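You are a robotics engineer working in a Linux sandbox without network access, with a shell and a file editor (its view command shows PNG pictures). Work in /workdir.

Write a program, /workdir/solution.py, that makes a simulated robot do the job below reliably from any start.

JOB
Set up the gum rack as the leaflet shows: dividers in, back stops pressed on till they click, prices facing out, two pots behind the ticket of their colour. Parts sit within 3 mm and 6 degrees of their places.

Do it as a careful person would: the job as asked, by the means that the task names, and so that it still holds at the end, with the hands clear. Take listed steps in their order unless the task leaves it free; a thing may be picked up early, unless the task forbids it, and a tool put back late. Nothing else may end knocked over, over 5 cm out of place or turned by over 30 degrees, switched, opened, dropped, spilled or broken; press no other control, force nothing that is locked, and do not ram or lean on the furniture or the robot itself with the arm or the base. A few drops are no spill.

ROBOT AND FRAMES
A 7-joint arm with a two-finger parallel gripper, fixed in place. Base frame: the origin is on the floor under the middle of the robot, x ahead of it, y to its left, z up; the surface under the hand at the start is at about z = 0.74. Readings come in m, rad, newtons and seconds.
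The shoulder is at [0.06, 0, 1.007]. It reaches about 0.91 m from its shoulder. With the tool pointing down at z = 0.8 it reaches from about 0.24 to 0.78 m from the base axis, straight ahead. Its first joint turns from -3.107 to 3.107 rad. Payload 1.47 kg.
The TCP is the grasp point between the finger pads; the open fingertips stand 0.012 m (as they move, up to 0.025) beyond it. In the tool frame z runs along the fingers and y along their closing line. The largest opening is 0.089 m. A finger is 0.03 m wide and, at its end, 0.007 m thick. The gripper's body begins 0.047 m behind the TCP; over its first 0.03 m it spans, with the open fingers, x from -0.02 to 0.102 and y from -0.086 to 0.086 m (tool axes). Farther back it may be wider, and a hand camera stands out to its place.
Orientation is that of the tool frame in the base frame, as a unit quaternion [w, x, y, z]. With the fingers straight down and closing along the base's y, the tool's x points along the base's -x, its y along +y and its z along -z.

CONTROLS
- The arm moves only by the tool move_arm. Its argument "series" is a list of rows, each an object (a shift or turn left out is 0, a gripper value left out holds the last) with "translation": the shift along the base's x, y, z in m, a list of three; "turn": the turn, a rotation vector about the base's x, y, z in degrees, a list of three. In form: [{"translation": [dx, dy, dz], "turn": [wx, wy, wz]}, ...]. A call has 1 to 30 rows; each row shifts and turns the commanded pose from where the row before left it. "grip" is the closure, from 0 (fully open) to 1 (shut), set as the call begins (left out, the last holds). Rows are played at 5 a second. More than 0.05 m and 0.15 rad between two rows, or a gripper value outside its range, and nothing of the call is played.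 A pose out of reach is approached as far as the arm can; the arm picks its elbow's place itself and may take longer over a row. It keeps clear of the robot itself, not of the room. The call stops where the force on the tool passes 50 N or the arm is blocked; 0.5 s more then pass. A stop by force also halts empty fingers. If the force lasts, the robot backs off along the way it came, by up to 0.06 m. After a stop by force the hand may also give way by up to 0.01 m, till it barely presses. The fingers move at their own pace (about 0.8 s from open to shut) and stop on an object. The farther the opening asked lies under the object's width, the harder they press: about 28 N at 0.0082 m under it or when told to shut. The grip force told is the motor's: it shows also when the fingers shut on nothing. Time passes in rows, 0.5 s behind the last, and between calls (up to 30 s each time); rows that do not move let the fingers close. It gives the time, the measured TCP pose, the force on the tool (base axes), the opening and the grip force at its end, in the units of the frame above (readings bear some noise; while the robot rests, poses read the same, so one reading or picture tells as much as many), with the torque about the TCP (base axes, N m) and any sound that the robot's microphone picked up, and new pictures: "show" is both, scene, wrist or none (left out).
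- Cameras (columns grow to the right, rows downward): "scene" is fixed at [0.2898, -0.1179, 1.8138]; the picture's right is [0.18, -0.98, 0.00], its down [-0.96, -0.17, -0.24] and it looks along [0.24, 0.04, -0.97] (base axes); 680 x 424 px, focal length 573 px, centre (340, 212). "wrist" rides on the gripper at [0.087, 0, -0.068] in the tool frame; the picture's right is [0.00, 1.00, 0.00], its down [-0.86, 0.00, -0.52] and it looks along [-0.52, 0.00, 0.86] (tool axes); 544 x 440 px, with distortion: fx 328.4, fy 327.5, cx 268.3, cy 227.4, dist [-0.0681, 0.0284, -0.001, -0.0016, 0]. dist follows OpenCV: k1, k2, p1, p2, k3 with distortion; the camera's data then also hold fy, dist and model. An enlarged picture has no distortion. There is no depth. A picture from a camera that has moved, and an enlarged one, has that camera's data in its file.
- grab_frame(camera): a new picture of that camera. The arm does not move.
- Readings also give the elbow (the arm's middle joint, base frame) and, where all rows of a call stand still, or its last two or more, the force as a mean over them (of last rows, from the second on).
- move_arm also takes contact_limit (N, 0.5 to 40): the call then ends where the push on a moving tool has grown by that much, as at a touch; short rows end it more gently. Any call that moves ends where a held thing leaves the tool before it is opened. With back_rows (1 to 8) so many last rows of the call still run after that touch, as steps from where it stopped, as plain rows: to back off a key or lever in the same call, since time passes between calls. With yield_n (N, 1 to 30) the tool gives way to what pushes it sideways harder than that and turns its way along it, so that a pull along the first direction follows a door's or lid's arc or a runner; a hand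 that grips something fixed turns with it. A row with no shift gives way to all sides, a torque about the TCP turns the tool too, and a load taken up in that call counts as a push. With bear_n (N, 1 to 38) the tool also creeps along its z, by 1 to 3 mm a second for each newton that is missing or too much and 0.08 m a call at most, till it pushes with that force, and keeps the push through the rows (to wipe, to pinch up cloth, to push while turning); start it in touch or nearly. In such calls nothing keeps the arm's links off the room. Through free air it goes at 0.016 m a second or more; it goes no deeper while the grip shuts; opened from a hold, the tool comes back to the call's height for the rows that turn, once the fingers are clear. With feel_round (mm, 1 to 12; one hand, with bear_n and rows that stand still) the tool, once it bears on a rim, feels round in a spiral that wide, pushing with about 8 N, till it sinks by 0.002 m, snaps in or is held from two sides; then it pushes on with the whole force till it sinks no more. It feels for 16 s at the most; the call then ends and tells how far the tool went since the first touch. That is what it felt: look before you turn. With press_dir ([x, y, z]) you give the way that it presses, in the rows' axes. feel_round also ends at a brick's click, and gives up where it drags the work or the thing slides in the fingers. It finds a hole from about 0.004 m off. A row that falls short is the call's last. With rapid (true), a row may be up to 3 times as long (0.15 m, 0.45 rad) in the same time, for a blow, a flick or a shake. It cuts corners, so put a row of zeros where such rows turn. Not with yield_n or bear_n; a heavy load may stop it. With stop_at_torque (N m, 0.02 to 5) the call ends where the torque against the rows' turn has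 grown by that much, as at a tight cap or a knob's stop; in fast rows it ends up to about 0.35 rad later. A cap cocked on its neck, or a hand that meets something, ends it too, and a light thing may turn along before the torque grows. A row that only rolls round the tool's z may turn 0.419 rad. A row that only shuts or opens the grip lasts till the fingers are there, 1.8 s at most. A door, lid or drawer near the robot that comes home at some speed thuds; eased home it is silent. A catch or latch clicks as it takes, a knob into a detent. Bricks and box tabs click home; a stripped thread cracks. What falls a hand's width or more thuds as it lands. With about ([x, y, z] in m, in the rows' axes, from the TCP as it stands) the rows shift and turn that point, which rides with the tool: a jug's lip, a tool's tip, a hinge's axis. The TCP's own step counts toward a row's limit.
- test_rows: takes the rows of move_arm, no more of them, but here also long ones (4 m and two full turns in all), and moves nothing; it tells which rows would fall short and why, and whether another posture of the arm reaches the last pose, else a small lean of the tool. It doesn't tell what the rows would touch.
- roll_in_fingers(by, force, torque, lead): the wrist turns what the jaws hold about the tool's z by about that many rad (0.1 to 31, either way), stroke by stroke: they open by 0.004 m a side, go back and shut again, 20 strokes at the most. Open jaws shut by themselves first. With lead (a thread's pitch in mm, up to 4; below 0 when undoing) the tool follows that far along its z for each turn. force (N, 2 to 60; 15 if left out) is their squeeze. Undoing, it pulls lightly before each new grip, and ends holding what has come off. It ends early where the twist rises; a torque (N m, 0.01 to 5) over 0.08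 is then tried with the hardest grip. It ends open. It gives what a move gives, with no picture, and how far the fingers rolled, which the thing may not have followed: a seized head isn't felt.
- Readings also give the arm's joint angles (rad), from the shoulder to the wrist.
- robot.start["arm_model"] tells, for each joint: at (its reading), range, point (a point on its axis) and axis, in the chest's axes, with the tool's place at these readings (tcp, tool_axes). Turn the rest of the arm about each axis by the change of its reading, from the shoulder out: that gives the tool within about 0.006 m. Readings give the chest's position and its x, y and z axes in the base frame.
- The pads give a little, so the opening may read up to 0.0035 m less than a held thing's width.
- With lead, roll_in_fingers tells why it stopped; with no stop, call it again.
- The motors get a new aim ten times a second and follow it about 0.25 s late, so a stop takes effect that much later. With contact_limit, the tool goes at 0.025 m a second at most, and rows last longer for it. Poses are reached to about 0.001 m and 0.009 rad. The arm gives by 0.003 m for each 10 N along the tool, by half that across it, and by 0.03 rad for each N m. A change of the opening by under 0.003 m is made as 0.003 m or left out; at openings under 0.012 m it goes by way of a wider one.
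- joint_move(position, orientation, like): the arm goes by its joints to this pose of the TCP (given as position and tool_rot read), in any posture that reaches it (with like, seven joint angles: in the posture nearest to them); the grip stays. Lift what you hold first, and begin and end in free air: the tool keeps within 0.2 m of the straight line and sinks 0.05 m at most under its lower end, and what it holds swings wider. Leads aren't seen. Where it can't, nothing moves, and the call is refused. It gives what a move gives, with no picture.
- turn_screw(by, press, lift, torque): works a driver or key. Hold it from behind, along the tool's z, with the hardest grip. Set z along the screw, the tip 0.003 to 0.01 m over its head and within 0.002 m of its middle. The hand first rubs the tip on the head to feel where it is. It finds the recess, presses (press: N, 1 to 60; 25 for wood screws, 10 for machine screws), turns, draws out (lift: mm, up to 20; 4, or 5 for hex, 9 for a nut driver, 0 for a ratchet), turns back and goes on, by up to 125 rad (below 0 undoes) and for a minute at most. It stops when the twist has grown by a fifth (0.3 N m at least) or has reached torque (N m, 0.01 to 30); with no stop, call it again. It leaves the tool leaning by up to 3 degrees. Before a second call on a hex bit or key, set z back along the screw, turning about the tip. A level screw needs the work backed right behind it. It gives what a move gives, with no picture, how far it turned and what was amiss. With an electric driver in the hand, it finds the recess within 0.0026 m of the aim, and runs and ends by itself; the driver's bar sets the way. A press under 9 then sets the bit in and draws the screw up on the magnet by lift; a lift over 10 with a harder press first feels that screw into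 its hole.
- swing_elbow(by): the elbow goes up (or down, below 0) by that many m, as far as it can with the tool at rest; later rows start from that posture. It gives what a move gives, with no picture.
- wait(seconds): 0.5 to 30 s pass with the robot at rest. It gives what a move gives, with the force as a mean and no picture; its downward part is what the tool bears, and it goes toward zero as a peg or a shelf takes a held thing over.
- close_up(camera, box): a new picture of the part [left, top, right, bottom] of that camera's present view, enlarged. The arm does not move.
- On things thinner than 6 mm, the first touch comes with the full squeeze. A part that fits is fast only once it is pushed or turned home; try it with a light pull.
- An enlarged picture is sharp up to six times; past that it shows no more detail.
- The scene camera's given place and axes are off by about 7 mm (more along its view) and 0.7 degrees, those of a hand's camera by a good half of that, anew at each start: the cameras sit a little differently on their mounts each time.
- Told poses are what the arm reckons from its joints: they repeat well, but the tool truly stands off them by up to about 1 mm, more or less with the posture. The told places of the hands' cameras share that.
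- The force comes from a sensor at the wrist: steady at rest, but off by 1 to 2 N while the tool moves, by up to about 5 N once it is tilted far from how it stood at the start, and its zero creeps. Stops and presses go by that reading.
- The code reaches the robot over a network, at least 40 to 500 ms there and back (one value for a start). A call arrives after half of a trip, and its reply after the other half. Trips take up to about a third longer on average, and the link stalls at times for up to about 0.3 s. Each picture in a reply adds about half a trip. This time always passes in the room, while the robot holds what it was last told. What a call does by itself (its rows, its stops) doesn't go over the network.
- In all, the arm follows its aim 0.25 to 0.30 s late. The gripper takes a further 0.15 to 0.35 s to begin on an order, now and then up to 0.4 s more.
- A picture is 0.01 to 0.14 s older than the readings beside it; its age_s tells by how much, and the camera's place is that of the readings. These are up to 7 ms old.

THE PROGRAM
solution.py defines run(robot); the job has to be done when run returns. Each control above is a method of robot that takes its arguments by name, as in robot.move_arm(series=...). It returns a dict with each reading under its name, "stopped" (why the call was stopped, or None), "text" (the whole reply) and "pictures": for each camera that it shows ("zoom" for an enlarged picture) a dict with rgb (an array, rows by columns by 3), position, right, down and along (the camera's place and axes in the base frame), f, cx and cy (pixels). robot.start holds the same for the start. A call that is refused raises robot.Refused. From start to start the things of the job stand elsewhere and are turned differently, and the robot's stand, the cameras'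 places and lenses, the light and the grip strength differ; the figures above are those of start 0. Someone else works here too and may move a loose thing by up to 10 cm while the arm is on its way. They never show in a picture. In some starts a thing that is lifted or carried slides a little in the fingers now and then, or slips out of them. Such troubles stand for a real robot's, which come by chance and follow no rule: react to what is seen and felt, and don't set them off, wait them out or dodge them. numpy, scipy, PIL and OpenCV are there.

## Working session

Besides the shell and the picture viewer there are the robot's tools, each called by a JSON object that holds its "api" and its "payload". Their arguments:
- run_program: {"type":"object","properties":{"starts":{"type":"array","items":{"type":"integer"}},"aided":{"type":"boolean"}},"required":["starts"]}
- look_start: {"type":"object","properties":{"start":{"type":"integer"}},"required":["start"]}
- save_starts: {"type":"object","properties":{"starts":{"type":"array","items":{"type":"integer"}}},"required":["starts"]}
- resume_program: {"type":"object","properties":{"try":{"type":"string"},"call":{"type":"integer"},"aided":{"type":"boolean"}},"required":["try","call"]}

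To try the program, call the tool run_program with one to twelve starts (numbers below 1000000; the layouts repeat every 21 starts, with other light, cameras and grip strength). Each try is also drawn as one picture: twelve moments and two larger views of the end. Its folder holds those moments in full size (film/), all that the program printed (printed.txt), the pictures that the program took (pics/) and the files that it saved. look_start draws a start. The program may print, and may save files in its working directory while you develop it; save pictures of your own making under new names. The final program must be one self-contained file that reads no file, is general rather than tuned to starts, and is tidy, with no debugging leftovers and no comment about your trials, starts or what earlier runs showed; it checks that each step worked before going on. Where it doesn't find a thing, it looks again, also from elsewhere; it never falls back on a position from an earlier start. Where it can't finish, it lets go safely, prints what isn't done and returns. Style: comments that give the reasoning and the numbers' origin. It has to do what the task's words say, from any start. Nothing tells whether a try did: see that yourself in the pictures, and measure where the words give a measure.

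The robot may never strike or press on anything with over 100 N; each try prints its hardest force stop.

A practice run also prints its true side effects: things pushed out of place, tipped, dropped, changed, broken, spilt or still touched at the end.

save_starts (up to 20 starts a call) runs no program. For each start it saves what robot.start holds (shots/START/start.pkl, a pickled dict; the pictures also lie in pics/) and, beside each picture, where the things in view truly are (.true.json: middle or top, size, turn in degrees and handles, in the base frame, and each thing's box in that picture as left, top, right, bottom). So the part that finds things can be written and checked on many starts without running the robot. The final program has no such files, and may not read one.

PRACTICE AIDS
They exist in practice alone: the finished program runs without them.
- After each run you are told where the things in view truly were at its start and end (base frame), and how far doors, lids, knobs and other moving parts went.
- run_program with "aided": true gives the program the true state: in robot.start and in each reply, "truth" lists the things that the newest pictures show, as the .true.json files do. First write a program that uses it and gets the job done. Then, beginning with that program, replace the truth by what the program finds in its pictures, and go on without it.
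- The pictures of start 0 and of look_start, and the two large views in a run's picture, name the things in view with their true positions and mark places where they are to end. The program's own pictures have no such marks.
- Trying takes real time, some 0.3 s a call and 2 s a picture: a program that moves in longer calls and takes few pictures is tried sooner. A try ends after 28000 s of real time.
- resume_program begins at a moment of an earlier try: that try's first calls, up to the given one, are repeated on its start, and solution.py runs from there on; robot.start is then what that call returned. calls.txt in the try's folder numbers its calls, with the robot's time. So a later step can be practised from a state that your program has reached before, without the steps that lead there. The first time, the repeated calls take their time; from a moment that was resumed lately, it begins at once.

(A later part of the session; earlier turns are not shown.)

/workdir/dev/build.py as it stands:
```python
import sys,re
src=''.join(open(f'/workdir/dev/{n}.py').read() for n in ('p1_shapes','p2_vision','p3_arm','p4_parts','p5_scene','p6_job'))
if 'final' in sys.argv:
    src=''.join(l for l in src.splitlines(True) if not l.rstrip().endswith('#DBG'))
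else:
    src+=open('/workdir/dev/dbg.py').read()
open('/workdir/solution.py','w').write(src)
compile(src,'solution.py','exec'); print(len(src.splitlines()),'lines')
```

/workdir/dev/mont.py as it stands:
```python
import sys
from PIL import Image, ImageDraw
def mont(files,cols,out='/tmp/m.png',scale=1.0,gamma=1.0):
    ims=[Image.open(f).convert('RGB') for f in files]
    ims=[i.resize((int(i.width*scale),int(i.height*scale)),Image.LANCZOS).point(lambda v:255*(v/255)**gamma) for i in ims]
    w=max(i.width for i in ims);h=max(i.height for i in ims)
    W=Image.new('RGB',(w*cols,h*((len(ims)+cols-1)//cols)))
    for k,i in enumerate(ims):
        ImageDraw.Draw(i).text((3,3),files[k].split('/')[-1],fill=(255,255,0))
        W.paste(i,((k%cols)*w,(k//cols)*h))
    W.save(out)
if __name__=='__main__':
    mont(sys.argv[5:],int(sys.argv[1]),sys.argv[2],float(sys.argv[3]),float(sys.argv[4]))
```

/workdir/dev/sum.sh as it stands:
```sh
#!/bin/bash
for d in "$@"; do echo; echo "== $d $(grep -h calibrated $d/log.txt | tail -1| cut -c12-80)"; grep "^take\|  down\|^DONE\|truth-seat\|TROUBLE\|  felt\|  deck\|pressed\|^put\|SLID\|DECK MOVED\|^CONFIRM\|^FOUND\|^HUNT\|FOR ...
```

```bash
cd /workdir/dev && cat p5_scene.py
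```

```text
# ---------------------------------------------------------------- the scene

class Scene:
    """What is known to stand on the table, and the looking that keeps it up to date."""

    def __init__(self, arm):
        self.arm = arm
        self.spots = {sought: [] for sought in ALL_SOUGHT}      # where things were last seen
        # The parts in the deck and in the stands, as (shape, pose in the holder's frame).
        self.inside = {sought: [(sought.part, slot) for slot in sought.slots]
                       for sought in ALL_SOUGHT}

    def frame(self, holder):
        return np.eye(4) if holder is None else self.spots[holder][0]

    def pose_of(self, goal):
        return self.frame(goal.holder) @ goal.seat @ goal.rest

    def filling(self, holder):
        return [piece for shape, place in self.inside[holder] for piece in moved(shape, place)]

    def things(self):
        """(shape, pose) of everything known."""
        return [(shape, spot @ place) for sought, spots in self.spots.items() for spot in spots
                for shape, place in [(sought.shape, np.eye(4))] + self.inside[sought]]

    def pieces(self):
        return [piece for shape, place in self.things() for piece in bodies(moved(shape, place))]

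    def forget(self, kind, part):
        """Strikes a part that is being worked on from the things that stand about."""
        for sought, spots in self.spots.items():
            if sought.shape is kind.shape:
                spots[:] = [spot for spot in spots if apart(spot, part) > 0.015]
            elif spots:
                self.inside[sought] = [
                    (shape, place) for shape, place in self.inside[sought]
                    if shape is not kind.shape or apart(spots[0] @ place, part) > 0.015]

    # ---- things that stand upright

    def search(self, view, sought, near=None):
        """(score, pose) of what may be the sought thing in a view, best first."""
        plan = Plan(view, self.arm.level, None if near is None else near[:2, 3],
                    0.5 if near is None else 0.16 + sought.size)
        filling = self.filling(sought)
        for piece in filling if sought.slots else ():
            piece.colour = OTHER
        in_deck = [place for shape, place in self.inside[THE_DECK] if shape is sought.shape]
        found = []
        for score, guess in plan.find(sought.shape + filling, sought.colour, sought.size,
                                      sought.height, sought.turns):
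            # Wood and orange also show on the floor, so the table has to lie round it.
            ring = np.c_[np.cos(ALL_ROUND), np.sin(ALL_ROUND), 0 * ALL_ROUND]
            around = view.labels_at(guess[:3, 3] + ring * (0.02 + 0.7 * sought.size))
            if ((around == TABLE).sum() < 0.2 * (around != UNSEEN).sum() or
                    any(apart(self.frame(THE_DECK) @ place, guess) < 0.015 for place in in_deck)):
                continue
            place, agreement = self.refine([view], sought, guess, 4 * MM)
            log("  cand", sought.name, place, score, agreement)  #DBG
            # A fallen stop or pot agrees with an upright one by up to 0.6.
            if agreement > (0.4 if sought.count == 1 else 0.67):
                found.append((score + agreement, place))
        return distinct(found, 0.6 * sought.size)

    def refine(self, views, sought, guess, slack):
        """Lays a thing that stands on the table on the edges in the views."""
        guess = flat(*guess[:2, 3], self.arm.level, yaw_of(guess))
        shape, covers = sought.shape, self.filling(sought)
        if any(part in POTS.values() for part, _ in self.inside[sought]):
            shape, covers = shape + covers, []      # pots hide most of the deck, so they count
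        spread = (0.01, 0.01, 0.7 * MM, 0.002, 0.002, 0.1 if len(sought.turns) > 1 else FIXED)
        return measure(views, shape, guess, spread, slack, moved(covers, guess))

    def survey(self, everywhere=False):
        """Looks over the table from above, and to the sides while something is missing."""
        arm, views = self.arm, []
        found = {sought: [] for sought in ALL_SOUGHT}
        left = {sought: sought.count - sum(shape is sought.shape for shape, _ in self.inside[THE_DECK])
                for sought in ALL_SOUGHT}
        side = 1 if arm.azimuth(arm.tool[:3, 3]) > 0 else -1
        for azimuth in np.array([40, 0, -40, -80, 80]) * side * DEG:
            if len(views) >= 3 and not everywhere and all(
                    sum(score > 1.3 for score, _ in found[each]) >= left[each] for each in found):
                break
            views.append(arm.go_and_look(arm.outlook(azimuth)))
            for sought in ALL_SOUGHT:
                found[sought] = distinct(found[sought] + self.search(views[-1], sought),
                                         0.6 * sought.size)
        for sought in ALL_SOUGHT:
            if found[sought] or sought.count > 1:
                self.spots[sought] = [place for _, place in found[sought][:left[sought]]]
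            log("survey", sought.name, *[x for item in found[sought] for x in item])  #DBG
        return views

    def visit(self, sought):
        """Goes to look at where such a thing was last seen, and surveys the table again if
        it is gone: (view, its pose now)."""
        for sweep in range(3):
            spots = self.spots[sought]
            for spot in sorted(spots, key=lambda spot: norm(spot[:2, 3])):
                view = self.arm.view(apply(spot, (0, 0, sought.height)))
                found = [place for score, place in self.search(view, sought, spot) if score > 1.1]
                others = [other for other in spots if other is not spot]
                if found:
                    place = min(found, key=lambda place: apart(place, spot))
                    log("  visit", sought.name, "MOVED" * int(apart(place, spot) > 0.015), apart(place, spot) / MM)  #DBG
                    spots[:] = [place] + [other for other in others if apart(other, place) > 0.03]
                    return view, place
                log("  visit", sought.name, "GONE")  #DBG
                if sought.count > 1:
                    spots[:] = others
            if sweep < 2:
                self.survey(everywhere=sweep > 0)
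        raise Trouble(f"no {sought.name} is to be seen")

    def see(self, holder, views, least=0.5):
        """Measures the deck or a stand anew. False if it is not where it was."""
        place, agreement = self.refine(views, holder, self.frame(holder), 3 * MM)
        log("  deck", place, agreement)  #DBG
        if agreement > least:
            self.spots[holder] = [place]
        return agreement > least

    def take_stock(self, stand):
        """Goes to see which part is in which slot of a stand."""
        view, place = self.visit(stand)
        kinds = [A_DIVIDER] if stand is DIVIDERS else A_TICKET.values()
        self.inside[stand] = []
        for slot, kind in itertools.product(stand.slots, kinds):
            part, agreement = measure([view], kind.shape, place @ slot,
                                      (MM, MM, FIXED, 0.04, FIXED, 0.01), 3 * MM,
                                      moved(stand.shape, place))
            log("  slot", kind.name, part, agreement, shows_colour(view, kind, part))  #DBG
            if agreement > 0.5 and shows_colour(view, kind, part):
                self.inside[stand].append((kind.shape, inv(place) @ part))

    def locate(self, kind):
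        """Where a part of this kind waits for its turn."""
        if not is_flat(kind):
            return Goal(None, self.visit(kind.source)[1], np.eye(4))
        for _ in range(2):
            self.take_stock(kind.source)
            goals = [Goal(kind.source, place, np.eye(4))
                     for shape, place in self.inside[kind.source] if shape is kind.shape]
            if goals:
                return min(goals, key=lambda goal: norm(self.pose_of(goal)[:2, 3]))
        raise Trouble(f"no {kind.name} is in its stand")

    def confirm(self, kind, goal):
        """Looks, from two sides if need be, whether a part is at a place: its pose, or None.
        A ticket is always seen from both, since a back in the shade can pass for a label."""
        views = []
        for side in (-1, 1):
            x, y, _ = self.pose_of(goal)[:3, :3].T
            sides = [side * y] if is_ticket(kind) else [y, -y] if side < 0 else [x, -x]
            views.append(self.arm.view(apply(self.pose_of(goal), middle_of(kind.shape)), 0.26, sides))
            if goal.holder and not self.see(goal.holder, views[-1:]):
                views = [self.visit(goal.holder)[0]]
            if is_ticket(kind) and side < 0:
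                continue
            # One view cannot tell a higher part from a nearer one, so the height is taken as
            # known. In a slot, so is the place of the foot; there the part can only lean.
            in_slot = is_flat(kind) and goal.holder
            spread = (MM, 0.3 * MM, 0.4 * MM, 0.05) if in_slot else (2 * MM, 2 * MM, 0.4 * MM, 0.005)
            covers = self.pieces()
            part, agreement = measure(views, kind.shape, self.pose_of(goal), spread + (0.01, 0.02),
                                      4 * MM, covers, about=self.frame(goal.holder) @ goal.seat)
            log("CONFIRM", kind.name, untwist(inv(self.pose_of(goal)) @ part) * 1e3, agreement, any(shows_colour(view, kind, part) for view in views))  #DBG
            if agreement > 0.6 and any(shows_colour(view, kind, part) for view in views):
                return right_way_round(views, kind, part, covers) if is_ticket(kind) else part
        return None

    # ---- parts that have fallen

    def hunt(self, kind, near=None):
        """The pose of a part that may lie anyhow: near a point, or else anywhere."""
        arm = self.arm
        alike = {ORANGE} if kind is A_STOP else {kind.colour, OTHER, *FLAVOURS}
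        known = [piece for piece in self.pieces() if piece.colour in alike]
        known += moved(LEAFLET, arm.leaflet)
        start = arm.tool[:3, 3] if near is None else near
        azimuths = sorted(np.arange(-80, 81, 32) * DEG, key=lambda a: abs(a - arm.azimuth(start)))
        tried = []
        for azimuth in [None] * (near is not None) + azimuths:
            view = (arm.view((*near[:2], arm.level), 0.34) if azimuth is None
                    else arm.go_and_look(arm.outlook(azimuth)))
            plan = Plan(view, arm.level + 0.015, ignoring=known)
            patches = plan.patches(kind.colour, 28 * MM if is_ticket(kind) else 6 * MM)
            log("HUNT", kind.name, azimuth, *[patch * 1e3 for patch in patches])  #DBG
            for patch in sorted(patches, key=lambda patch: norm(patch - start[:2]))[:3]:
                if norm(patch - arm.shoulder[:2]) < 0.9 and sum(
                        norm(patch - other) < 0.03 for other in tried) < 2:
                    tried.append(patch)
                    part = self.size_up(kind, np.r_[patch, plan.level], known)
                    if part is not None:
                        return part
        raise Trouble(f"no {kind.name} is to be found")

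    def size_up(self, kind, centre, known):
        """The pose of a part near `centre`, from three sides; None if it is something else."""
        arm, views = self.arm, []
        for angle in arm.azimuth(centre) + np.array([0, 120, -120]) * DEG:
            with contextlib.suppress(Trouble):
                views.append(arm.view(centre, 0.27, [(np.cos(angle), np.sin(angle), 0)]))
        dbg_stray(self, kind, centre, known, views)  #DBG
        return self.make_out(kind, centre, known, views) if len(views) > 1 else None

    def make_out(self, kind, centre, known, views):
        level, middle, covers = self.arm.level, middle_of(kind.shape), self.pieces()
        plans = [Plan(view, level, centre[:2], 0.2, ignoring=known) for view in views]
        for plan in plans if is_ticket(kind) else ():
            plan.patches(kind.colour, 28 * MM)      # fills in the label
        fits = []
        for score, part in attitudes(plans, kind.shape, centre):
            for slack in (6 * MM, 2 * MM):
                part, agreement = measure(views, kind.shape, part, (5 * MM,) * 3 + (0.1,) * 3,
                                          slack, covers, about=pose(apply(part, middle)))
            log("  attitude", part, score, agreement, heights(kind.shape, part)[0] / MM)  #DBG
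            if heights(kind.shape, part)[0] > level - 3 * MM:
                fits.append((agreement + 0.5 * score, agreement, part))
        _, agreement, part = max(fits, key=lambda item: item[0], default=(0, 0, None))
        if agreement < 0.55:
            return None
        # Most likely it rests on one of its faces, and on the table.
        level_part, level_agreement = measure(
            views, kind.shape, settled(kind.shape, part), (MM, MM, MM, FIXED, FIXED, 0.02), 2 * MM,
            covers, about=pose(apply(part, middle)))
        log("  settled", level_part, level_agreement, agreement, heights(kind.shape, level_part)[0] / MM)  #DBG
        if level_agreement > max(agreement - 0.2, 0.55):
            above = heights(kind.shape, level_part)[0] - level
            part = raised(level_part, -above * (above < 3 * MM))
        return right_way_round(views, kind, part, covers) if is_ticket(kind) else part

    def bare_spots(self, near, radius):
        """A few bare places on the table, in easy reach and close to the point `near`."""
        arm, spots = self.arm, []
        for swing in np.array([0, 30, -30, 60, -60]) * DEG:
            azimuth = np.clip(arm.azimuth(near) + swing, -1.4, 1.4)
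            plan = Plan(arm.go_and_look(arm.outlook(azimuth)), arm.level, cell=4 * MM)
            bare = cv2.morphologyEx((plan.labels == TABLE).astype(np.uint8), cv2.MORPH_CLOSE,
                                    np.ones((2, 2)))
            rows, columns = np.nonzero(cv2.distanceTransform(bare, cv2.DIST_L2, 3) > radius / plan.cell)
            places = plan.corner + np.c_[columns, rows] * plan.cell
            places = places[np.abs(norm(places - arm.shoulder[:2], axis=1) - 0.485) < 0.135]
            spots = distinct(spots + [(-norm(place - near[:2]), flat(*place, arm.level))
                                      for place in places[::3]], 0.07)
            if len(spots) >= 3:
                break
        return [place for _, place in spots[:5]]

    # ---- getting ready

    def read_leaflet(self, views):
        """Places the leaflet, and returns the lanes' flavours as it shows them."""
        arm = self.arm
        for azimuth in np.array([20, -20, 60, -60, 0]) * DEG:
            arm.leaflet, length = find_leaflet(views, arm.level)
            orders = [read_lanes(view, arm.leaflet) for view in views if length > 0.3]
            log("leaflet", arm.leaflet, length, orders)  #DBG
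            if any(orders):
                return next(filter(None, orders))
            views = views + [arm.go_and_look(arm.outlook(azimuth))]
        raise Trouble("the leaflet cannot be read")

    def see_fingers(self):
        """Finds the camera's true place on the hand from the shut fingers, and returns the
        view. It may be 10 mm off its told place, so the fit starts from all over that range."""
        arm = self.arm
        azimuth = arm.azimuth(arm.tool[:3, 3])
        round_tips = np.vstack([grid([15], (-9, 9), (12, 22)), grid([15], (-4, 4), [26])])
        arm.grip(0)
        for turn in [azimuth] + sorted(np.arange(-70, 71, 20) * DEG, key=lambda a: abs(a - azimuth)):
            arm.travel(arm.outlook(turn))
            view = arm.look(3, apply(arm.tool, (0.015, 0, 0.012)))
            fits = []
            for shift in grid(range(-12, 13, 4), range(-12, 13, 4), [0]):
                start = arm.mount @ pose(shift)
                tips = Sight(view, SHUT_FINGERS, lambda x, start=start: inv(start @ pose(x)))
                x = fit([tips], [3 * MM] * 3, 2.5 * MM)
                fits.append((tips.agreement(x) - norm(x + shift), start @ pose(x)))
            agreement, mount = max(fits, key=lambda item: item[0])
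            view.camera, view.blanked = view.tool @ mount, view.labels
            behind = view.labels_at(apply(view.tool, round_tips))
            log("fingers", agreement, behind, untwist(inv(arm.mount) @ mount) * 1e3)  #DBG
            if agreement > 0.9 and DARK not in behind:      # black on black would mislead
                arm.mount = mount
                arm.grip(FULL_OPENING)
                return view
        raise Trouble("the fingers cannot be made out in the hand camera")

    def calibrate(self, fingers):
        """Finds the camera's true aim, and the table's height, from the deck seen from three
        sides together with the view of the fingers. False if these do not agree."""
        arm = self.arm
        deck, mount = self.visit(THE_DECK)[1], arm.mount
        middle = deck[:3, 3]
        # Unknown: the mount, the deck, and how far the tool stands off each told pose.
        spread = [2 * MM] * 3 + [0.007] * 3 + [0.01] * 3 + [0.001, 0.001, 0.05] + [0.3 * MM] * 9
        sights = [Sight(fingers, SHUT_FINGERS, lambda x: inv(mount @ twist(x[:6])))]
        for first, turn, lean, distance in ((12, 0, 10, 0.3), (15, -110, 0, 0.25), (18, 110, 0, 0.25)):
            ahead = pose(-apply(mount, (0, 0, distance)))
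            options = [(abs(other - turn) * DEG,
                        hand(middle, arm.azimuth(middle) + other * DEG, lean * DEG) @ ahead)
                       for other in range(turn - 60, turn + 61, 10)]
            _, tool = easiest(options, arm.strain)
            if tool is None:
                return False
            view = arm.go_and_look(tool, 1.2, middle)

            def place(x, first=first, tool=view.tool):
                camera = pose(x[first:first + 3]) @ tool @ mount @ twist(x[:6])
                return inv(camera) @ deck @ twist(x[6:12])

            sights.append(Sight(view, DECK, place, moved(view.in_hand, inv(deck) @ view.tool)))
        for slack in (5 * MM, 10 * MM, 15 * MM):
            x = fit(sights, spread, slack)
            log("calibrated", x[:6] * 1e3, np.array([s.agreement(x) for s in sights]), deck @ twist(x[6:12]))  #DBG
            dbg_fit(sights, x, 0)  #DBG
            if min(sight.agreement(x) for sight in sights) > 0.7:
                arm.mount, self.spots[THE_DECK] = mount @ twist(x[:6]), [deck @ twist(x[6:12])]
                arm.level = self.frame(THE_DECK)[2, 3]
                return True
        return False
```

```bash
cd /workdir/dev && sed -i 's/^DROPS = .*/DROPS = {"divider": (0, 1), "stop": (0, 1), "ticket": (0, 1), "pot": (0, 1)}/' dbg.py && sed -i 's|/FORCED/{printf " FORCED"}|/FORCED/{printf " FORCED"} /^DRAG/{printf " DRAG"}|' sum.sh && python3 build.py
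```

```text
2185 lines
```

{"api": "run_program", "payload": {"starts": [63,64,65,66,67,68], "aided": true}}

```text
start 63: the program ran to its end; ended at 2118 s after 1021 calls; force stops 0; side effects: none; picture: runs/015_start63/film.png
truly, at the start (base frame, m): lane deck middle [0.49, -0.055, 0.752], turned -19.0 degrees; lane divider middle [0.587, 0.215, 0.772], turned -92.0 degrees; lane divider middle [0.586, 0.181, 0.772], turned -92.0 degrees; lane divider middle [0.585, 0.147, 0.772], turned -92.0 degrees; lane divider middle [0.584, 0.113, 0.772], turned -92.0 degrees; mint price ticket middle [0.606, 0.306, 0.774], turned -89.0 degrees; mint gum pot middle [0.728, -0.412, 0.78], turned -10.0 degrees; mint gum pot middle [0.51, -0.244, 0.78], turned -36.0 degrees; peach price ticket middle [0.654, 0.307, 0.774], turned -89.0 degrees; peach gum pot middle [0.626, -0.261, 0.78], turned 33.0 degrees; peach gum pot middle [0.439, -0.328, 0.78], turned -16.0 degrees; blueberry price ticket middle [0.558, 0.305, 0.774], turned -89.0 degrees; blueberry gum pot middle [0.555, -0.418, 0.78], turned 72.0 degrees; blueberry gum pot middle [0.521, -0.328, 0.78], turned 21.0 degrees; back stop middle [0.393, 0.305, 0.771], turned -84.0 degrees; back stop middle [0.758, 0.281, 0.771], turned -111.0 degrees
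truly, at the end (base frame, m): lane deck middle [0.49, -0.055, 0.752], turned -19.0 degrees; lane divider middle [0.579, -0.083, 0.773], turned -19.0 degrees; lane divider middle [0.52, -0.063, 0.773], turned -19.0 degrees; lane divider middle [0.462, -0.042, 0.773], turned -19.0 degrees; lane divider middle [0.402, -0.022, 0.773], turned -19.0 degrees; mint price ticket middle [0.372, 0.275, 0.764], turned 180.0 degrees; mint gum pot middle [0.728, -0.412, 0.78], turned -10.0 degrees; mint gum pot middle [0.51, -0.244, 0.78], turned -36.0 degrees; peach gum pot middle [0.626, -0.261, 0.78], turned 33.0 degrees; peach gum pot middle [0.439, -0.328, 0.78], turned -16.0 degrees; blueberry gum pot middle [0.555, -0.418, 0.78], turned 72.0 degrees; blueberry gum pot middle [0.521, -0.328, 0.78], turned 21.0 degrees; back stop middle [0.449, 0.015, 0.782], turned -19.0 degrees; back stop middle [0.566, -0.026, 0.782], turned -19.0 degrees; divider holder middle [0.585, 0.164, 0.751], turned -92.0 degrees
slip divider [ 0.466 -0.036  0.845] 
slip back stop [0.43  0.142 0.844] thud
slip mint ticket [0.496 0.08  0.844] 
slip mint ticket [0.602 0.182 0.885] thud
Not done: mint ticket, peach ticket, blueberry ticket, mint pot, peach pot, blueberry pot, mint pot, peach pot, blueberry pot (the hand met something on its way down).

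start 64: the program ran to its end; ended at 1317 s after 576 calls; force stops 0; side effects: none; picture: runs/015_start64/film.png
truly, at the start (base frame, m): lane deck middle [0.462, -0.078, 0.752], turned -18.0 degrees; lane divider middle [0.553, 0.2, 0.772], turned -77.0 degrees; lane divider middle [0.561, 0.167, 0.772], turned -77.0 degrees; lane divider middle [0.568, 0.134, 0.772], turned -77.0 degrees; lane divider middle [0.576, 0.101, 0.772], turned -77.0 degrees; mint price ticket middle [0.567, 0.296, 0.774], turned -86.0 degrees; mint gum pot middle [0.719, -0.38, 0.78], turned 14.0 degrees; mint gum pot middle [0.64, -0.215, 0.78], turned -16.0 degrees; peach price ticket middle [0.615, 0.3, 0.774], turned -86.0 degrees; peach gum pot middle [0.621, -0.296, 0.78], turned 25.0 degrees; peach gum pot middle [0.579, -0.462, 0.78], turned 1.0 degrees; blueberry price ticket middle [0.519, 0.293, 0.774], turned -86.0 degrees; blueberry gum pot middle [0.605, -0.38, 0.78], turned 50.0 degrees; blueberry gum pot middle [0.434, -0.326, 0.78], turned 4.0 degrees; back stop middle [0.38, 0.246, 0.771], turned -77.0 degrees; back stop middle [0.762, 0.392, 0.771], turned -78.0 degrees
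truly, at the end (base frame, m): lane deck middle [0.462, -0.078, 0.752], turned -18.0 degrees; lane divider middle [0.553, 0.2, 0.772], turned -77.0 degrees; lane divider middle [0.561, 0.167, 0.772], turned -77.0 degrees; lane divider middle [0.343, 0.35, 0.742], turned 156.0 degrees; lane divider middle [0.576, 0.101, 0.772], turned -77.0 degrees; mint price ticket middle [0.567, 0.296, 0.774], turned -86.0 degrees; mint gum pot middle [0.719, -0.38, 0.78], turned 14.0 degrees; mint gum pot middle [0.64, -0.215, 0.78], turned -16.0 degrees; peach price ticket middle [0.615, 0.3, 0.774], turned -86.0 degrees; peach gum pot middle [0.621, -0.296, 0.78], turned 25.0 degrees; peach gum pot middle [0.579, -0.462, 0.78], turned 1.0 degrees; blueberry price ticket middle [0.519, 0.293, 0.774], turned -86.0 degrees; blueberry gum pot middle [0.605, -0.38, 0.78], turned 50.0 degrees; blueberry gum pot middle [0.434, -0.326, 0.78], turned 4.0 degrees; back stop middle [0.38, 0.246, 0.771], turned -76.0 degrees; back stop middle [0.762, 0.392, 0.771], turned -78.0 degrees
slip divider [0.445 0.019 0.845] thud
slip divider [0.372 0.385 0.988] thudthud
slip divider [0.431 0.337 0.76 ] thudthud
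slip divider [ 0.556 -0.152  1.09 ] thudthudthud
slip divider [0.407 0.341 0.989] thudthudthudthud
Not done: divider, divider, divider, divider, back stop, back stop, back stop, mint ticket, peach ticket, blueberry ticket, mint pot, peach pot, blueberry pot, mint pot, peach pot, blueberry pot (the divider has tipped in the fingers).

start 65: the program ran to its end; ended at 1625 s after 934 calls; force stops 0; side effects: none; picture: runs/015_start65/film.png
truly, at the start (base frame, m): lane deck middle [0.259, -0.311, 0.752], turned -137.0 degrees; lane divider middle [0.631, -0.306, 0.772], turned -160.0 degrees; lane divider middle [0.599, -0.318, 0.772], turned -160.0 degrees; lane divider middle [0.567, -0.33, 0.772], turned -160.0 degrees; lane divider middle [0.535, -0.341, 0.772], turned -160.0 degrees; mint price ticket middle [0.61, -0.116, 0.774], turned -129.0 degrees; mint gum pot middle [0.173, -0.771, 0.78], turned -28.0 degrees; mint gum pot middle [0.308, -0.528, 0.78], turned -82.0 degrees; peach price ticket middle [0.647, -0.146, 0.774], turned -129.0 degrees; peach gum pot middle [0.362, -0.615, 0.78], turned -16.0 degrees; peach gum pot middle [0.054, -0.547, 0.78], turned -49.0 degrees; blueberry price ticket middle [0.572, -0.086, 0.774], turned -129.0 degrees; blueberry gum pot middle [0.223, -0.656, 0.78], turned 16.0 degrees; blueberry gum pot middle [0.146, -0.475, 0.78], turned 8.0 degrees; back stop middle [0.675, -0.016, 0.771], turned -129.0 degrees; back stop middle [0.786, -0.212, 0.771], turned -163.0 degrees
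truly, at the end (base frame, m): lane deck middle [0.259, -0.311, 0.752], turned -137.0 degrees; lane divider middle [0.193, -0.377, 0.773], turned -137.0 degrees; lane divider middle [0.239, -0.334, 0.773], turned -137.0 degrees; lane divider middle [0.284, -0.293, 0.773], turned -137.0 degrees; lane divider middle [0.33, -0.25, 0.773], turned -137.0 degrees; mint price ticket middle [0.245, -0.205, 0.775], turned -137.0 degrees; mint gum pot middle [0.274, -0.236, 0.792], turned -1.0 degrees; mint gum pot middle [0.309, -0.273, 0.792], turned -68.0 degrees; peach price ticket middle [0.2, -0.248, 0.775], turned -137.0 degrees; peach gum pot middle [0.228, -0.278, 0.792], turned -4.0 degrees; peach gum pot middle [0.264, -0.315, 0.792], turned -4.0 degrees; blueberry price ticket middle [0.154, -0.29, 0.775], turned -137.0 degrees; blueberry gum pot middle [0.183, -0.32, 0.792], turned 44.0 degrees; blueberry gum pot middle [0.219, -0.358, 0.792], turned -18.0 degrees; back stop middle [0.341, -0.308, 0.782], turned -136.0 degrees; back stop middle [0.25, -0.392, 0.782], turned -137.0 degrees
slip divider [ 0.373 -0.269  0.844] thud
slip back stop [ 0.667 -0.128  0.845] 
slip peach ticket [ 0.557 -0.166  0.844] thud
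slip peach ticket [ 0.524 -0.313  0.868] thud
slip blueberry pot [ 0.214 -0.363  0.845] 
The rack is set up.

start 66: the program ran to its end; ended at 619 s after 290 calls; force stops 0; side effects: none; picture: runs/015_start66/film.png
truly, at the start (base frame, m): lane deck middle [0.536, 0.022, 0.752], turned 171.0 degrees; lane divider middle [0.611, 0.273, 0.772], turned -87.0 degrees; lane divider middle [0.613, 0.239, 0.772], turned -87.0 degrees; lane divider middle [0.615, 0.205, 0.772], turned -87.0 degrees; lane divider middle [0.616, 0.171, 0.772], turned -87.0 degrees; mint price ticket middle [0.637, 0.374, 0.774], turned -94.0 degrees; mint gum pot middle [0.641, -0.403, 0.78], turned -22.0 degrees; mint gum pot middle [0.482, -0.14, 0.78], turned -34.0 degrees; peach price ticket middle [0.685, 0.371, 0.774], turned -94.0 degrees; peach gum pot middle [0.682, -0.184, 0.78], turned 2.0 degrees; peach gum pot middle [0.411, -0.269, 0.78], turned -33.0 degrees; blueberry price ticket middle [0.589, 0.377, 0.774], turned -94.0 degrees; blueberry gum pot middle [0.674, -0.305, 0.78], turned 53.0 degrees; blueberry gum pot middle [0.576, -0.224, 0.78], turned 32.0 degrees; back stop middle [0.496, 0.528, 0.771], turned -98.0 degrees; back stop middle [0.705, 0.492, 0.771], turned -103.0 degrees
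truly, at the end (base frame, m): lane deck middle [0.536, 0.022, 0.752], turned 171.0 degrees; lane divider middle [0.611, 0.273, 0.772], turned -87.0 degrees; lane divider middle [0.613, 0.239, 0.772], turned -87.0 degrees; lane divider middle [0.615, 0.205, 0.772], turned -87.0 degrees; lane divider middle [0.652, 0.122, 0.753], turned -99.0 degrees; mint price ticket middle [0.637, 0.374, 0.774], turned -94.0 degrees; mint gum pot middle [0.641, -0.403, 0.78], turned -22.0 degrees; mint gum pot middle [0.482, -0.14, 0.78], turned -34.0 degrees; peach price ticket middle [0.685, 0.371, 0.774], turned -94.0 degrees; peach gum pot middle [0.682, -0.184, 0.78], turned 2.0 degrees; peach gum pot middle [0.411, -0.269, 0.78], turned -33.0 degrees; blueberry price ticket middle [0.589, 0.377, 0.774], turned -94.0 degrees; blueberry gum pot middle [0.674, -0.305, 0.78], turned 53.0 degrees; blueberry gum pot middle [0.576, -0.224, 0.78], turned 32.0 degrees; back stop middle [0.496, 0.528, 0.771], turned -98.0 degrees; back stop middle [0.705, 0.492, 0.771], turned -103.0 degrees
slip divider [0.622 0.09  0.844] thud
Not done: divider, divider, divider, divider, back stop, back stop, back stop, mint ticket, peach ticket, blueberry ticket, mint pot, peach pot, blueberry pot, mint pot, peach pot, blueberry pot (there is no way to move the divider).

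start 67: the program ran to its end; ended at 1197 s after 568 calls; force stops 0; side effects: none; picture: runs/015_start67/film.png
truly, at the start (base frame, m): lane deck middle [0.528, -0.065, 0.752], turned 98.0 degrees; lane divider middle [0.583, 0.202, 0.772], turned -86.0 degrees; lane divider middle [0.585, 0.169, 0.772], turned -86.0 degrees; lane divider middle [0.588, 0.135, 0.772], turned -86.0 degrees; lane divider middle [0.591, 0.101, 0.772], turned -86.0 degrees; mint price ticket middle [0.529, 0.291, 0.774], turned -101.0 degrees; mint gum pot middle [0.527, -0.533, 0.78], turned -81.0 degrees; mint gum pot middle [0.472, -0.242, 0.78], turned -2.0 degrees; peach price ticket middle [0.577, 0.281, 0.774], turned -101.0 degrees; peach gum pot middle [0.694, -0.234, 0.78], turned -4.0 degrees; peach gum pot middle [0.554, -0.457, 0.78], turned 5.0 degrees; blueberry price ticket middle [0.482, 0.3, 0.774], turned -101.0 degrees; blueberry gum pot middle [0.613, -0.38, 0.78], turned 75.0 degrees; blueberry gum pot middle [0.529, -0.348, 0.78], turned 20.0 degrees; back stop middle [0.388, 0.36, 0.771], turned -110.0 degrees; back stop middle [0.65, 0.406, 0.771], turned -76.0 degrees
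truly, at the end (base frame, m): lane deck middle [0.528, -0.066, 0.752], turned 98.0 degrees; lane divider middle [0.583, 0.202, 0.772], turned -86.0 degrees; lane divider middle [0.459, 0.06, 0.75], turned -82.0 degrees; lane divider middle [0.531, -0.098, 0.773], turned -82.0 degrees; lane divider middle [0.538, -0.159, 0.773], turned -82.0 degrees; mint price ticket middle [0.529, 0.291, 0.774], turned -101.0 degrees; mint gum pot middle [0.527, -0.533, 0.78], turned -81.0 degrees; mint gum pot middle [0.472, -0.242, 0.78], turned -2.0 degrees; peach price ticket middle [0.577, 0.281, 0.774], turned -101.0 degrees; peach gum pot middle [0.694, -0.234, 0.78], turned -4.0 degrees; peach gum pot middle [0.554, -0.457, 0.78], turned 5.0 degrees; blueberry price ticket middle [0.482, 0.3, 0.774], turned -101.0 degrees; blueberry gum pot middle [0.613, -0.38, 0.78], turned 75.0 degrees; blueberry gum pot middle [0.529, -0.348, 0.78], turned 20.0 degrees; back stop middle [0.388, 0.36, 0.771], turned -110.0 degrees; back stop middle [0.65, 0.406, 0.771], turned -76.0 degrees
slip divider [ 0.513 -0.064  0.845] 
slip divider [0.609 0.021 1.09 ] thud
Not done: divider, divider, back stop, back stop, back stop, mint ticket, peach ticket, blueberry ticket, mint pot, peach pot, blueberry pot, mint pot, peach pot, blueberry pot (no divider stand is to be seen).

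start 68: the program ran to its end; ended at 1756 s after 713 calls; force stops 0; side effects: lanes divider on the floor; picture: runs/015_start68/film.png
truly, at the start (base frame, m): lane deck middle [0.532, -0.104, 0.752], turned -1.0 degrees; lane divider middle [0.641, 0.166, 0.772], turned -89.0 degrees; lane divider middle [0.642, 0.132, 0.772], turned -89.0 degrees; lane divider middle [0.642, 0.098, 0.772], turned -89.0 degrees; lane divider middle [0.642, 0.064, 0.772], turned -89.0 degrees; mint price ticket middle [0.503, 0.283, 0.774], turned -87.0 degrees; mint gum pot middle [0.665, -0.468, 0.78], turned -8.0 degrees; mint gum pot middle [0.45, -0.265, 0.78], turned -14.0 degrees; peach price ticket middle [0.551, 0.285, 0.774], turned -87.0 degrees; peach gum pot middle [0.699, -0.199, 0.78], turned 25.0 degrees; peach gum pot middle [0.408, -0.449, 0.78], turned -158.0 degrees; blueberry price ticket middle [0.456, 0.28, 0.774], turned -87.0 degrees; blueberry gum pot middle [0.615, -0.36, 0.78], turned 51.0 degrees; blueberry gum pot middle [0.558, -0.273, 0.78], turned -129.0 degrees; back stop middle [0.466, 0.389, 0.771], turned -63.0 degrees; back stop middle [0.744, 0.258, 0.771], turned -125.0 degrees
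truly, at the end (base frame, m): lane deck middle [0.532, -0.104, 0.752], turned -1.0 degrees; lane divider middle [0.641, 0.166, 0.772], turned -89.0 degrees; lane divider middle [0.642, 0.132, 0.772], turned -89.0 degrees; lane divider middle [0.642, 0.098, 0.772], turned -89.0 degrees; lane divider middle [0.213, 0.779, 0.002], turned 166.0 degrees; mint price ticket middle [0.503, 0.283, 0.774], turned -87.0 degrees; mint gum pot middle [0.665, -0.468, 0.78], turned -8.0 degrees; mint gum pot middle [0.45, -0.265, 0.78], turned -14.0 degrees; peach price ticket middle [0.551, 0.285, 0.774], turned -87.0 degrees; peach gum pot middle [0.699, -0.199, 0.78], turned 25.0 degrees; peach gum pot middle [0.408, -0.449, 0.78], turned -158.0 degrees; blueberry price ticket middle [0.456, 0.28, 0.774], turned -87.0 degrees; blueberry gum pot middle [0.615, -0.36, 0.78], turned 51.0 degrees; blueberry gum pot middle [0.558, -0.273, 0.78], turned -129.0 degrees; back stop middle [0.466, 0.389, 0.771], turned -63.0 degrees; back stop middle [0.744, 0.258, 0.771], turned -125.0 degrees
slip divider [0.567 0.003 0.845] thud
Not done: divider, divider, divider, divider, back stop, back stop, back stop, mint ticket, peach ticket, blueberry ticket, mint pot, peach pot, blueberry pot, mint pot, peach pot, blueberry pot (no divider stand is to be seen).
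```

```bash
cd /workdir && bash dev/sum.sh runs/015_start* | cut -c1-1100
```

```text
== runs/015_start63 [0.08 -0.76 -2.64 -4.25 -0.64 2.05] [1.00 0.93 0.96 1.00] <490.4 -55.
 |d: -0.6 |d: FORCED SLIP C0.19F C0.23F H FOUND |d7: REST-divider/69 TROUBLE the divider cannot be made out in the fingers [  visit divider stand GONE] [  visit divider stand GONE] [  visit divider stand GONE] TROUBLE no divider stand is to be seen [  visit divider stand GONE] [  visit divider stand GONE] [  visit divider stand GONE] TROUBLE no divider stand is to be seen [  visit divider stand GONE] [  visit divider stand GONE] [  visit divider stand GONE] TROUBLE no divider stand is to be seen [  visit divider stand GONE] [  visit divider stand GONE] [  visit divider stand GONE] TROUBLE no divider stand is to be seen [  visit divider stand GONE] [  visit divider stand GONE] [  visit divider stand GONE] TROUBLE no divider stand is to be seen [  visit divider stand GONE] [  visit divider stand GONE] [  visit divider stand GONE] TROUBLE no divider stand is to be seen [  visit divider stand GONE] [  visit divider stand GONE] [  visit divider stand GONE] TROUBLE no divider stand is to be seen [  visit divider stand GONE] REST-divider/69 SLID[0.55,-0.35,-915.53/0.77 TROUBLE the divider h
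slip mint ticket [0.496 0.08  0.844] 
slip mint ticket [0.602 0.182 0.885] thud
Not done: mint ticket, peach ticket, blueberry ticket, mint pot, peach pot, blueberry pot, mint pot, peach pot, blueberry pot (the hand met something on its way down).

== runs/015_start64 [-0.37 -1.00 -2.08 -6.09 4.83 4.11] [1.00 0.92 0.96 0.99] <462.2 -78.
 |d: FORCED SLIP H FOUND |d34: REST-divider/55 SLID[-0.66,8.81,-62.31/0.57 SLID[-0.82,5.66,-58.37/0.73 d0.00 DECKMOVED SLID[0.43,-5.13,-8.88/0.89 d0.00 DECKMOVED d0.00 DECKMOVED d0.00 DECKMOVED TROUBLE the divider stand cannot be made out under the hand [  visit divider stand MOVED 88.30] REST-divider/51 SLID[-0.24,-0.35,-55.67/0.92 d0.51 SLID[-0.37,8.71,15.59/0.95 d0.32 d0.51 d0.38 d0.56 d0.35 d0.59 d0.33 d0.59 d0.32 TROUBLE the divider does not go in [  visit divider stand MOVED 71.26] REST-divider/48 SLID[-2.55,22.37,-38.97/0.55 SLID[-0.50,1.64,-73.67/0.97 d0.00 DECKMOVED [  visit divider stand MOVED 18.36] d0.00 DECKMOVED d0.00 DECKMOVED d0.00 DECKMOVED TROUBLE the divider stand cannot be made out under the hand [  visit divider stand GONE] [  visit divider stand GONE] [  visit divider stand GONE] TROUBLE no divider stand is to be seen [  visit divider stand GONE] [  visit divider stand GONE] SLIP H FOUND |d15: SLIP |d15: REST-divider/75 d0.00 DECKMOVED d0.00 DECKMOVED [  visit divider stand GONE] [  visit divider stand GONE] [  visit divider stand GONE] TROUBLE no divider stand 
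slip divider [ 0.556 -0.152  1.09 ] thudthudthud
slip divider [0.407 0.341 0.989] thudthudthudthud
Not done: divider, divider, divider, divider, back stop, back stop, back stop, mint ticket, peach ticket, blueberry ticket, mint pot, peach pot, blueberry pot, mint pot, peach pot, blueberry pot (the 

== runs/015_start65 [-0.34 1.28 -2.41 13.87 3.98 -0.16] [1.00 0.95 0.97 0.98] <259.3 -311
 |d: FORCED SLIP H H H FOUND |d: 4.3 T2.0,-0.1 |d: 10.7 1.3 |d: -0.6 |d: -1.2 |bs: TROUBLE the back stop cannot be made out in the fingers REST-None/0 20.2 C0.76F |bs: 0.1 p20 |bs: SLIP H FOUND |bs: 1.0 p20 T-62.0,0.7 |bs10: 1.2 p28 |mt: -0.6 |pt: FORCED SLIP H FOUND |pt26: TROUBLE the fingers did not close on the peach ticket C0.27F H FOUND |pt24: REST-divider/29 SLIP C0.25F H FOUND |pt15: REST-None/74 1.3 C0.62T |pt30: REST-divider/59 1.9 |pt6: -1.5 |bt: -1.6 |mp: -0.3 |pp: 0.7 |bp: FORCED SLIP C0.25F C0.30F H FOUND |bp40: REST-None/50 -0.9 |bp: 0.3 |mp15: 0.8 |pp: 0.9 |bp: 0.2
slip peach ticket [ 0.524 -0.313  0.868] thud
slip blueberry pot [ 0.214 -0.363  0.845] 
The rack is set up.

== runs/015_start66 [-0.42 -0.22 -1.95 -0.02 4.20 -2.52] [1.00 0.97 0.94 0.98] <536.3 22.
 |d: FORCED SLIP H FOUND H FOUND TROUBLE there is no way to move the divider H FOUND TROUBLE there is no way to move the divider H FOUND TROUBLE there is no way to move the divider H FOUND TROUBLE there is no way to move the divider H FOUND TROUBLE there is no way to move the divider H FOUND TROUBLE there is no way to move the divider H FOUND TROUBLE there is no way to move the divider H FOUND TROUBLE there is no way to move the divider H FOUND TROUBLE there is no way to move the divider H FOUND TROUBLE there is no way to move the divider H FOUND TROUBLE there is no way to move the divider H FOUND TROUBLE there is no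 way to move the divider
slip divider [0.622 0.09  0.844] thud
Not done: divider, divider, divider, divider, back stop, back stop, back stop, mint ticket, peach ticket, blueberry ticket, mint pot, peach pot, blueberry pot, mint pot, peach pot, blueberry pot (ther

== runs/015_start67 [-0.29 -0.40 -1.74 -1.56 2.90 0.56] [1.00 0.92 0.97 0.94] <528.3 -64.
 |d: 2.3 |d: -0.5 |d: FORCED SLIP H FOUND |d5: TROUBLE the hand met something on its way down H FOUND |d5: TROUBLE the fingers did not close on the divider C0.19T C0.21T H FOUND |d: REST-None/2 -0.7 |d22: TROUBLE the fingers did not close on the divider C0.60T |d22: TROUBLE the fingers did not close on the divider C0.73T |d21: TROUBLE the fingers did not close on the divider C0.22F C0.19F H FOUND |d15: REST-divider/75 d0.00 DECKMOVED [  visit divider stand GONE] [  visit divider stand GONE] [  visit divider stand GONE] TROUBLE no divider stand is to be seen [  visit divider stand GONE] [  visit divider stand GONE] [  visit divider stand GONE] TROUBLE no divider stand is to be seen [  visit divider stand GONE] [  visit divider stand GONE] [  visit divider stand GONE] TROUBLE no divider stand is to be seen [  visit divider stand GONE] [  visit divider stand GONE] [  visit divider stand GONE] TROUBLE no divider stand is to be seen [  visit divider stand GONE] [  visit divider stand GONE] [  visit divider stand GONE] TROUBLE no divider stand is to be seen [  visit divider stand GONE] [  
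slip divider [ 0.513 -0.064  0.845] 
slip divider [0.609 0.021 1.09 ] thud
Not done: divider, divider, back stop, back stop, back stop, mint ticket, peach ticket, blueberry ticket, mint pot, peach pot, blueberry pot, mint pot, peach pot, blueberry pot (no divider stand is to

== runs/015_start68 [-0.27 -0.68 -1.85 -4.09 2.69 -2.45] [1.00 0.96 0.96 0.96] <532.2 -10
 |d: FORCED SLIP H FOUND H FOUND H FOUND |d: REST-None/0 0.3 |d15: REST-divider/74 d0.00 DECKMOVED d0.00 DECKMOVED d0.00 DECKMOVED d0.00 DECKMOVED [  visit divider stand GONE] [  visit divider stand GONE] [  visit divider stand GONE] TROUBLE no divider stand is to be seen [  visit divider stand GONE] [  visit divider stand GONE] [  visit divider stand MOVED 265.95] REST-divider/74 SLID[-0.38,-1.47,-27.27/0.89 d0.00 DECKMOVED [  visit divider stand GONE] [  visit divider stand GONE] [  visit divider stand GONE] TROUBLE no divider stand is to be seen [  visit divider stand GONE] [  visit divider stand GONE] [  visit divider stand GONE] TROUBLE no divider stand is to be seen [  visit divider stand GONE] [  visit divider stand GONE] [  visit divider stand GONE] TROUBLE no divider stand is to be seen [  visit divider stand GONE] [  visit divider stand GONE] [  visit divider stand GONE] TROUBLE no divider stand is to be seen [  visit divider stand GONE] [  visit divider stand GONE] [  visit divider stand GONE] TROUBLE no divider stand is to be seen [  visit divider stand GONE] [  visit div
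slip divider [0.567 0.003 0.845] thud
Not done: divider, divider, divider, divider, back stop, back stop, back stop, mint ticket, peach ticket, blueberry ticket, mint pot, peach pot, blueberry pot, mint pot, peach pot, blueberry pot (no d
```

```bash
cd /workdir && sed -n 150,280p dev/p1_shapes.py; ls runs/015_start66 | head -30
```

```text
def drawn(path, normal=(0, 0, 1)):
    """A line on a face, such as the rim of a slot."""
    path, normal = np.array(path, float) * MM, np.array(normal, float)
    return Piece([(a, b, normal, -normal) for a, b in zip(path, path[1:])])


def rim(x, half, y_from, y_to, z, closed=True):
    path = [(x - half, y_from, z), (x - half, y_to, z), (x + half, y_to, z), (x + half, y_from, z)]
    return drawn(path + path[:1] * closed)


def moved(shape, frame):
    return [piece.moved(frame) for piece in shape]


def bodies(shape):
    """The pieces that are not mere lines."""
    return [piece for piece in shape if piece.corners is not None]


def corners_of(shape):
    return np.vstack([piece.corners for piece in bodies(shape)])


def middle_of(shape):
    """The middle of the box round a shape."""
    corners = corners_of(shape)
    return (corners.min(axis=0) + corners.max(axis=0)) / 2


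def heights(shape, frame):
    """The z of a shape's lowest and of its highest point."""
    spans = [apply(frame, piece.corners)[:, 2] + sign * piece.radius
             for piece in bodies(shape) for sign in (-1, 1)]
    return min(map(np.min, spans)), max(map(np.max, spans))


def gap(shape, points):
    """About how near the points come to the shape; below 0 if one is inside."""
    return min((points @ piece.planes[:, :3].T + piece.planes[:, 3]).max(axis=1).min(initial=1)
               - piece.radius for piece in bodies(shape))


def edge_points(shape, spacing):
    """Points along a shape's edges, thinned out to about this spacing."""
    points = np.vstack([piece.points for piece in bodies(shape)])
    return points[np.unique((points / spacing).round(), axis=0, return_index=True)[1]]


class Clutter:
    """What stands on the table, for telling how much room a move leaves."""

    def __init__(self, pieces):
        self.pieces, self.points = pieces, edge_points(pieces, 3 * MM)

    def room(self, shape, frame):
        return min(gap(shape, apply(inv(frame), self.points)),
                   gap(self.pieces, apply(frame, corners_of(shape))))


# Every shape has its origin in the middle of its underside. The deck's front is towards -y.
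LANES = (-62, 0, 62)
NOTCHES = (-93, -31, 31, 93)
FLOOR, STUD_TOP, RAIL_TOP = 10, 18, 24.1
SEAT = 11.3                 # the height at which parts come to rest on the deck, by touch
DECK = ([block((-103.9, 103.9), (-96.45, 96.45), (0, FLOOR), DARK),
         block((-103.9, 103.9), (-96.45, -72.7), (FLOOR, RAIL_TOP), DARK),
         block((-103.9, 103.9), (77.6, 96.45), (FLOOR, RAIL_TOP), DARK)]
        + [block((x - 3.95, x + 3.95), (46.6, 64.45), (FLOOR, STUD_TOP), WHITE) for x in LANES]
        + [rim(x, 23.7, -90.1, -84.95, RAIL_TOP) for x in LANES]
        + [rim(x, 2.6, *ys, RAIL_TOP, closed=False)
           for x in NOTCHES for ys in ((-72.7, -81.3), (77.6, 86.25))])

# Flat parts lie along x, and the fingers close on them along y.
DIVIDER = [solid([(side * x, y, z) for side in (-1, 1) for y in (-1.7, 1.7)
                  for x, z in [(82.65, 0.3)] + [(71.15 + 11.5 * np.cos(a), 32.2 + 11.5 * np.sin(a))
                                                for a in np.linspace(0, np.pi / 2, 5)]],
                 WHITE, 0.3)]
BACK_STOP = ([block((-22, 22), (-20.5, -15.55), (0, 62), ORANGE, 1.5),
              block((-21.9, 21.9), (-15.55, 20.4), (0, 11), ORANGE, 0.3),
              rim(0, 4.6, -7, 12, 11)]
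             + [solid([(side * x, y, z) for x in (17.7, 20.5)
                       for y, z in ((-15.55, 11), (14.2, 11), (-15.55, 35.7))], ORANGE)
                for side in (-1, 1)])
TICKETS = {colour: [block((-23, 23), (-2, 2), (0, 48), colour, 0.8)]   # price towards -y
           for colour in (*FLAVOURS, OTHER)}
POTS = {colour: [turned([(23.5, 0), (25.2, 2), (25.2, 10)], WHITE),
                 turned([(25.35, 10), (25.35, 49)], colour),
                 turned([(25.2, 49), (25.2, 52.3), (23, 55.8), (17.3, 64)], WHITE),
                 turned([(17.3, 64), (17.3, 79.4), (16.3, 80.4)], colour)] for colour in FLAVOURS}

LABEL_HALF, LABEL_FOOT, LABEL_TOP = 20, 17, 45                         # a ticket's price label

# The wooden stands in which dividers and tickets come, and their slots (12 mm deep).
DIVIDER_STAND = [block((-92.2, 92.2), (-67.2, 67.2), (0, 22.4), WOOD, 0.5)]
DIVIDER_SLOTS = [flat(0, y * MM, 10 * MM) for y in (-51, -17, 17, 51)]
TICKET_STAND = [block((-35, 35), (-70, 70), (0, 22.3), WOOD, 0.5)]
TICKET_SLOTS = [flat(0, y * MM, 10 * MM) for y in (-48, 0, 48)]

# The leaflet: an A3 card that leans back by 30 degrees, origin in the middle of its foot.
# All under and behind it counts as solid.
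LEAFLET_LEAN = 30 * DEG
LEAFLET = [solid([(x, y, z) for x in (-210, 210)
                  for y, z in ((0, 0), (150, 260), (300, 260), (300, 0))], WHITE)]


def finger_reach(opening):
    """How far the tips stand beyond the TCP: the linkage swings them along an arc."""
    return 24.2 * MM - 2.6 * (opening - 18 * MM) ** 2


def finger_shape(opening):
    """Fingers, their thicker roots and the knuckles, in the tool frame, a little too large."""
    gap, tip = opening / 2 / MM, finger_reach(opening) / MM
    return [block((-depth, depth), (side * inner, side * outer), (tip - back, tip - front), DARK)
            for side in (-1, 1)
            for depth, inner, outer, front, back in ((16, gap, gap + 6.5, 0, 45),
                                                     (14, gap, gap + 12, 16, 45),
                                                     (21, gap - 3, gap + 22, 35, 75))]


# The tip and the outer edge of each shut finger, on the side that faces the camera.
SHUT_FINGERS = [drawn([(15, side * y, z) for y, z in path], (1, 0, 0))
                for side in (-1, 1) for path in (((1.5, 23.4), (5.6, 23.4)), ((6, 22.4), (6, 9)))]
# The gripper's body, its camera and the arm's last link, as the robot's description bounds them.
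HAND_BODY = [block((-25, 25), (-86, 86), (-77, -47), DARK),
             block((0, 105), (-35, 35), (-125, -47), DARK),
             solid([(50 * np.cos(a), 50 * np.sin(a), z)
                    for a in np.arange(0, 360, 30) * DEG for z in (-77, -300)], DARK)]
calls.txt
film
film.png
fit001.jpg
fit002.jpg
fit003.jpg
fit004.jpg
fit005.jpg
fit006.jpg
fit007.jpg
fit008.jpg
fit009.jpg
fit010.jpg
fit011.jpg
fit012.jpg
fit013.jpg
fit014.jpg
fit015.jpg
fit016.jpg
fit017.jpg
fit018.jpg
fit019.jpg
fit020.jpg
fit021.jpg
fit022.jpg
fit023.jpg
fit024.jpg
fit025.jpg
fit026.jpg
fit027.jpg
```

```bash
cd /workdir && python3 dev/mont.py 1 /tmp/m.jpg 0.8 0.8 runs/015_start63/stray001.jpg runs/015_start66/stray001.jpg runs/015_start67/stray001.jpg runs/015_start68/stray001.jpg
```

```text
(no output)
```

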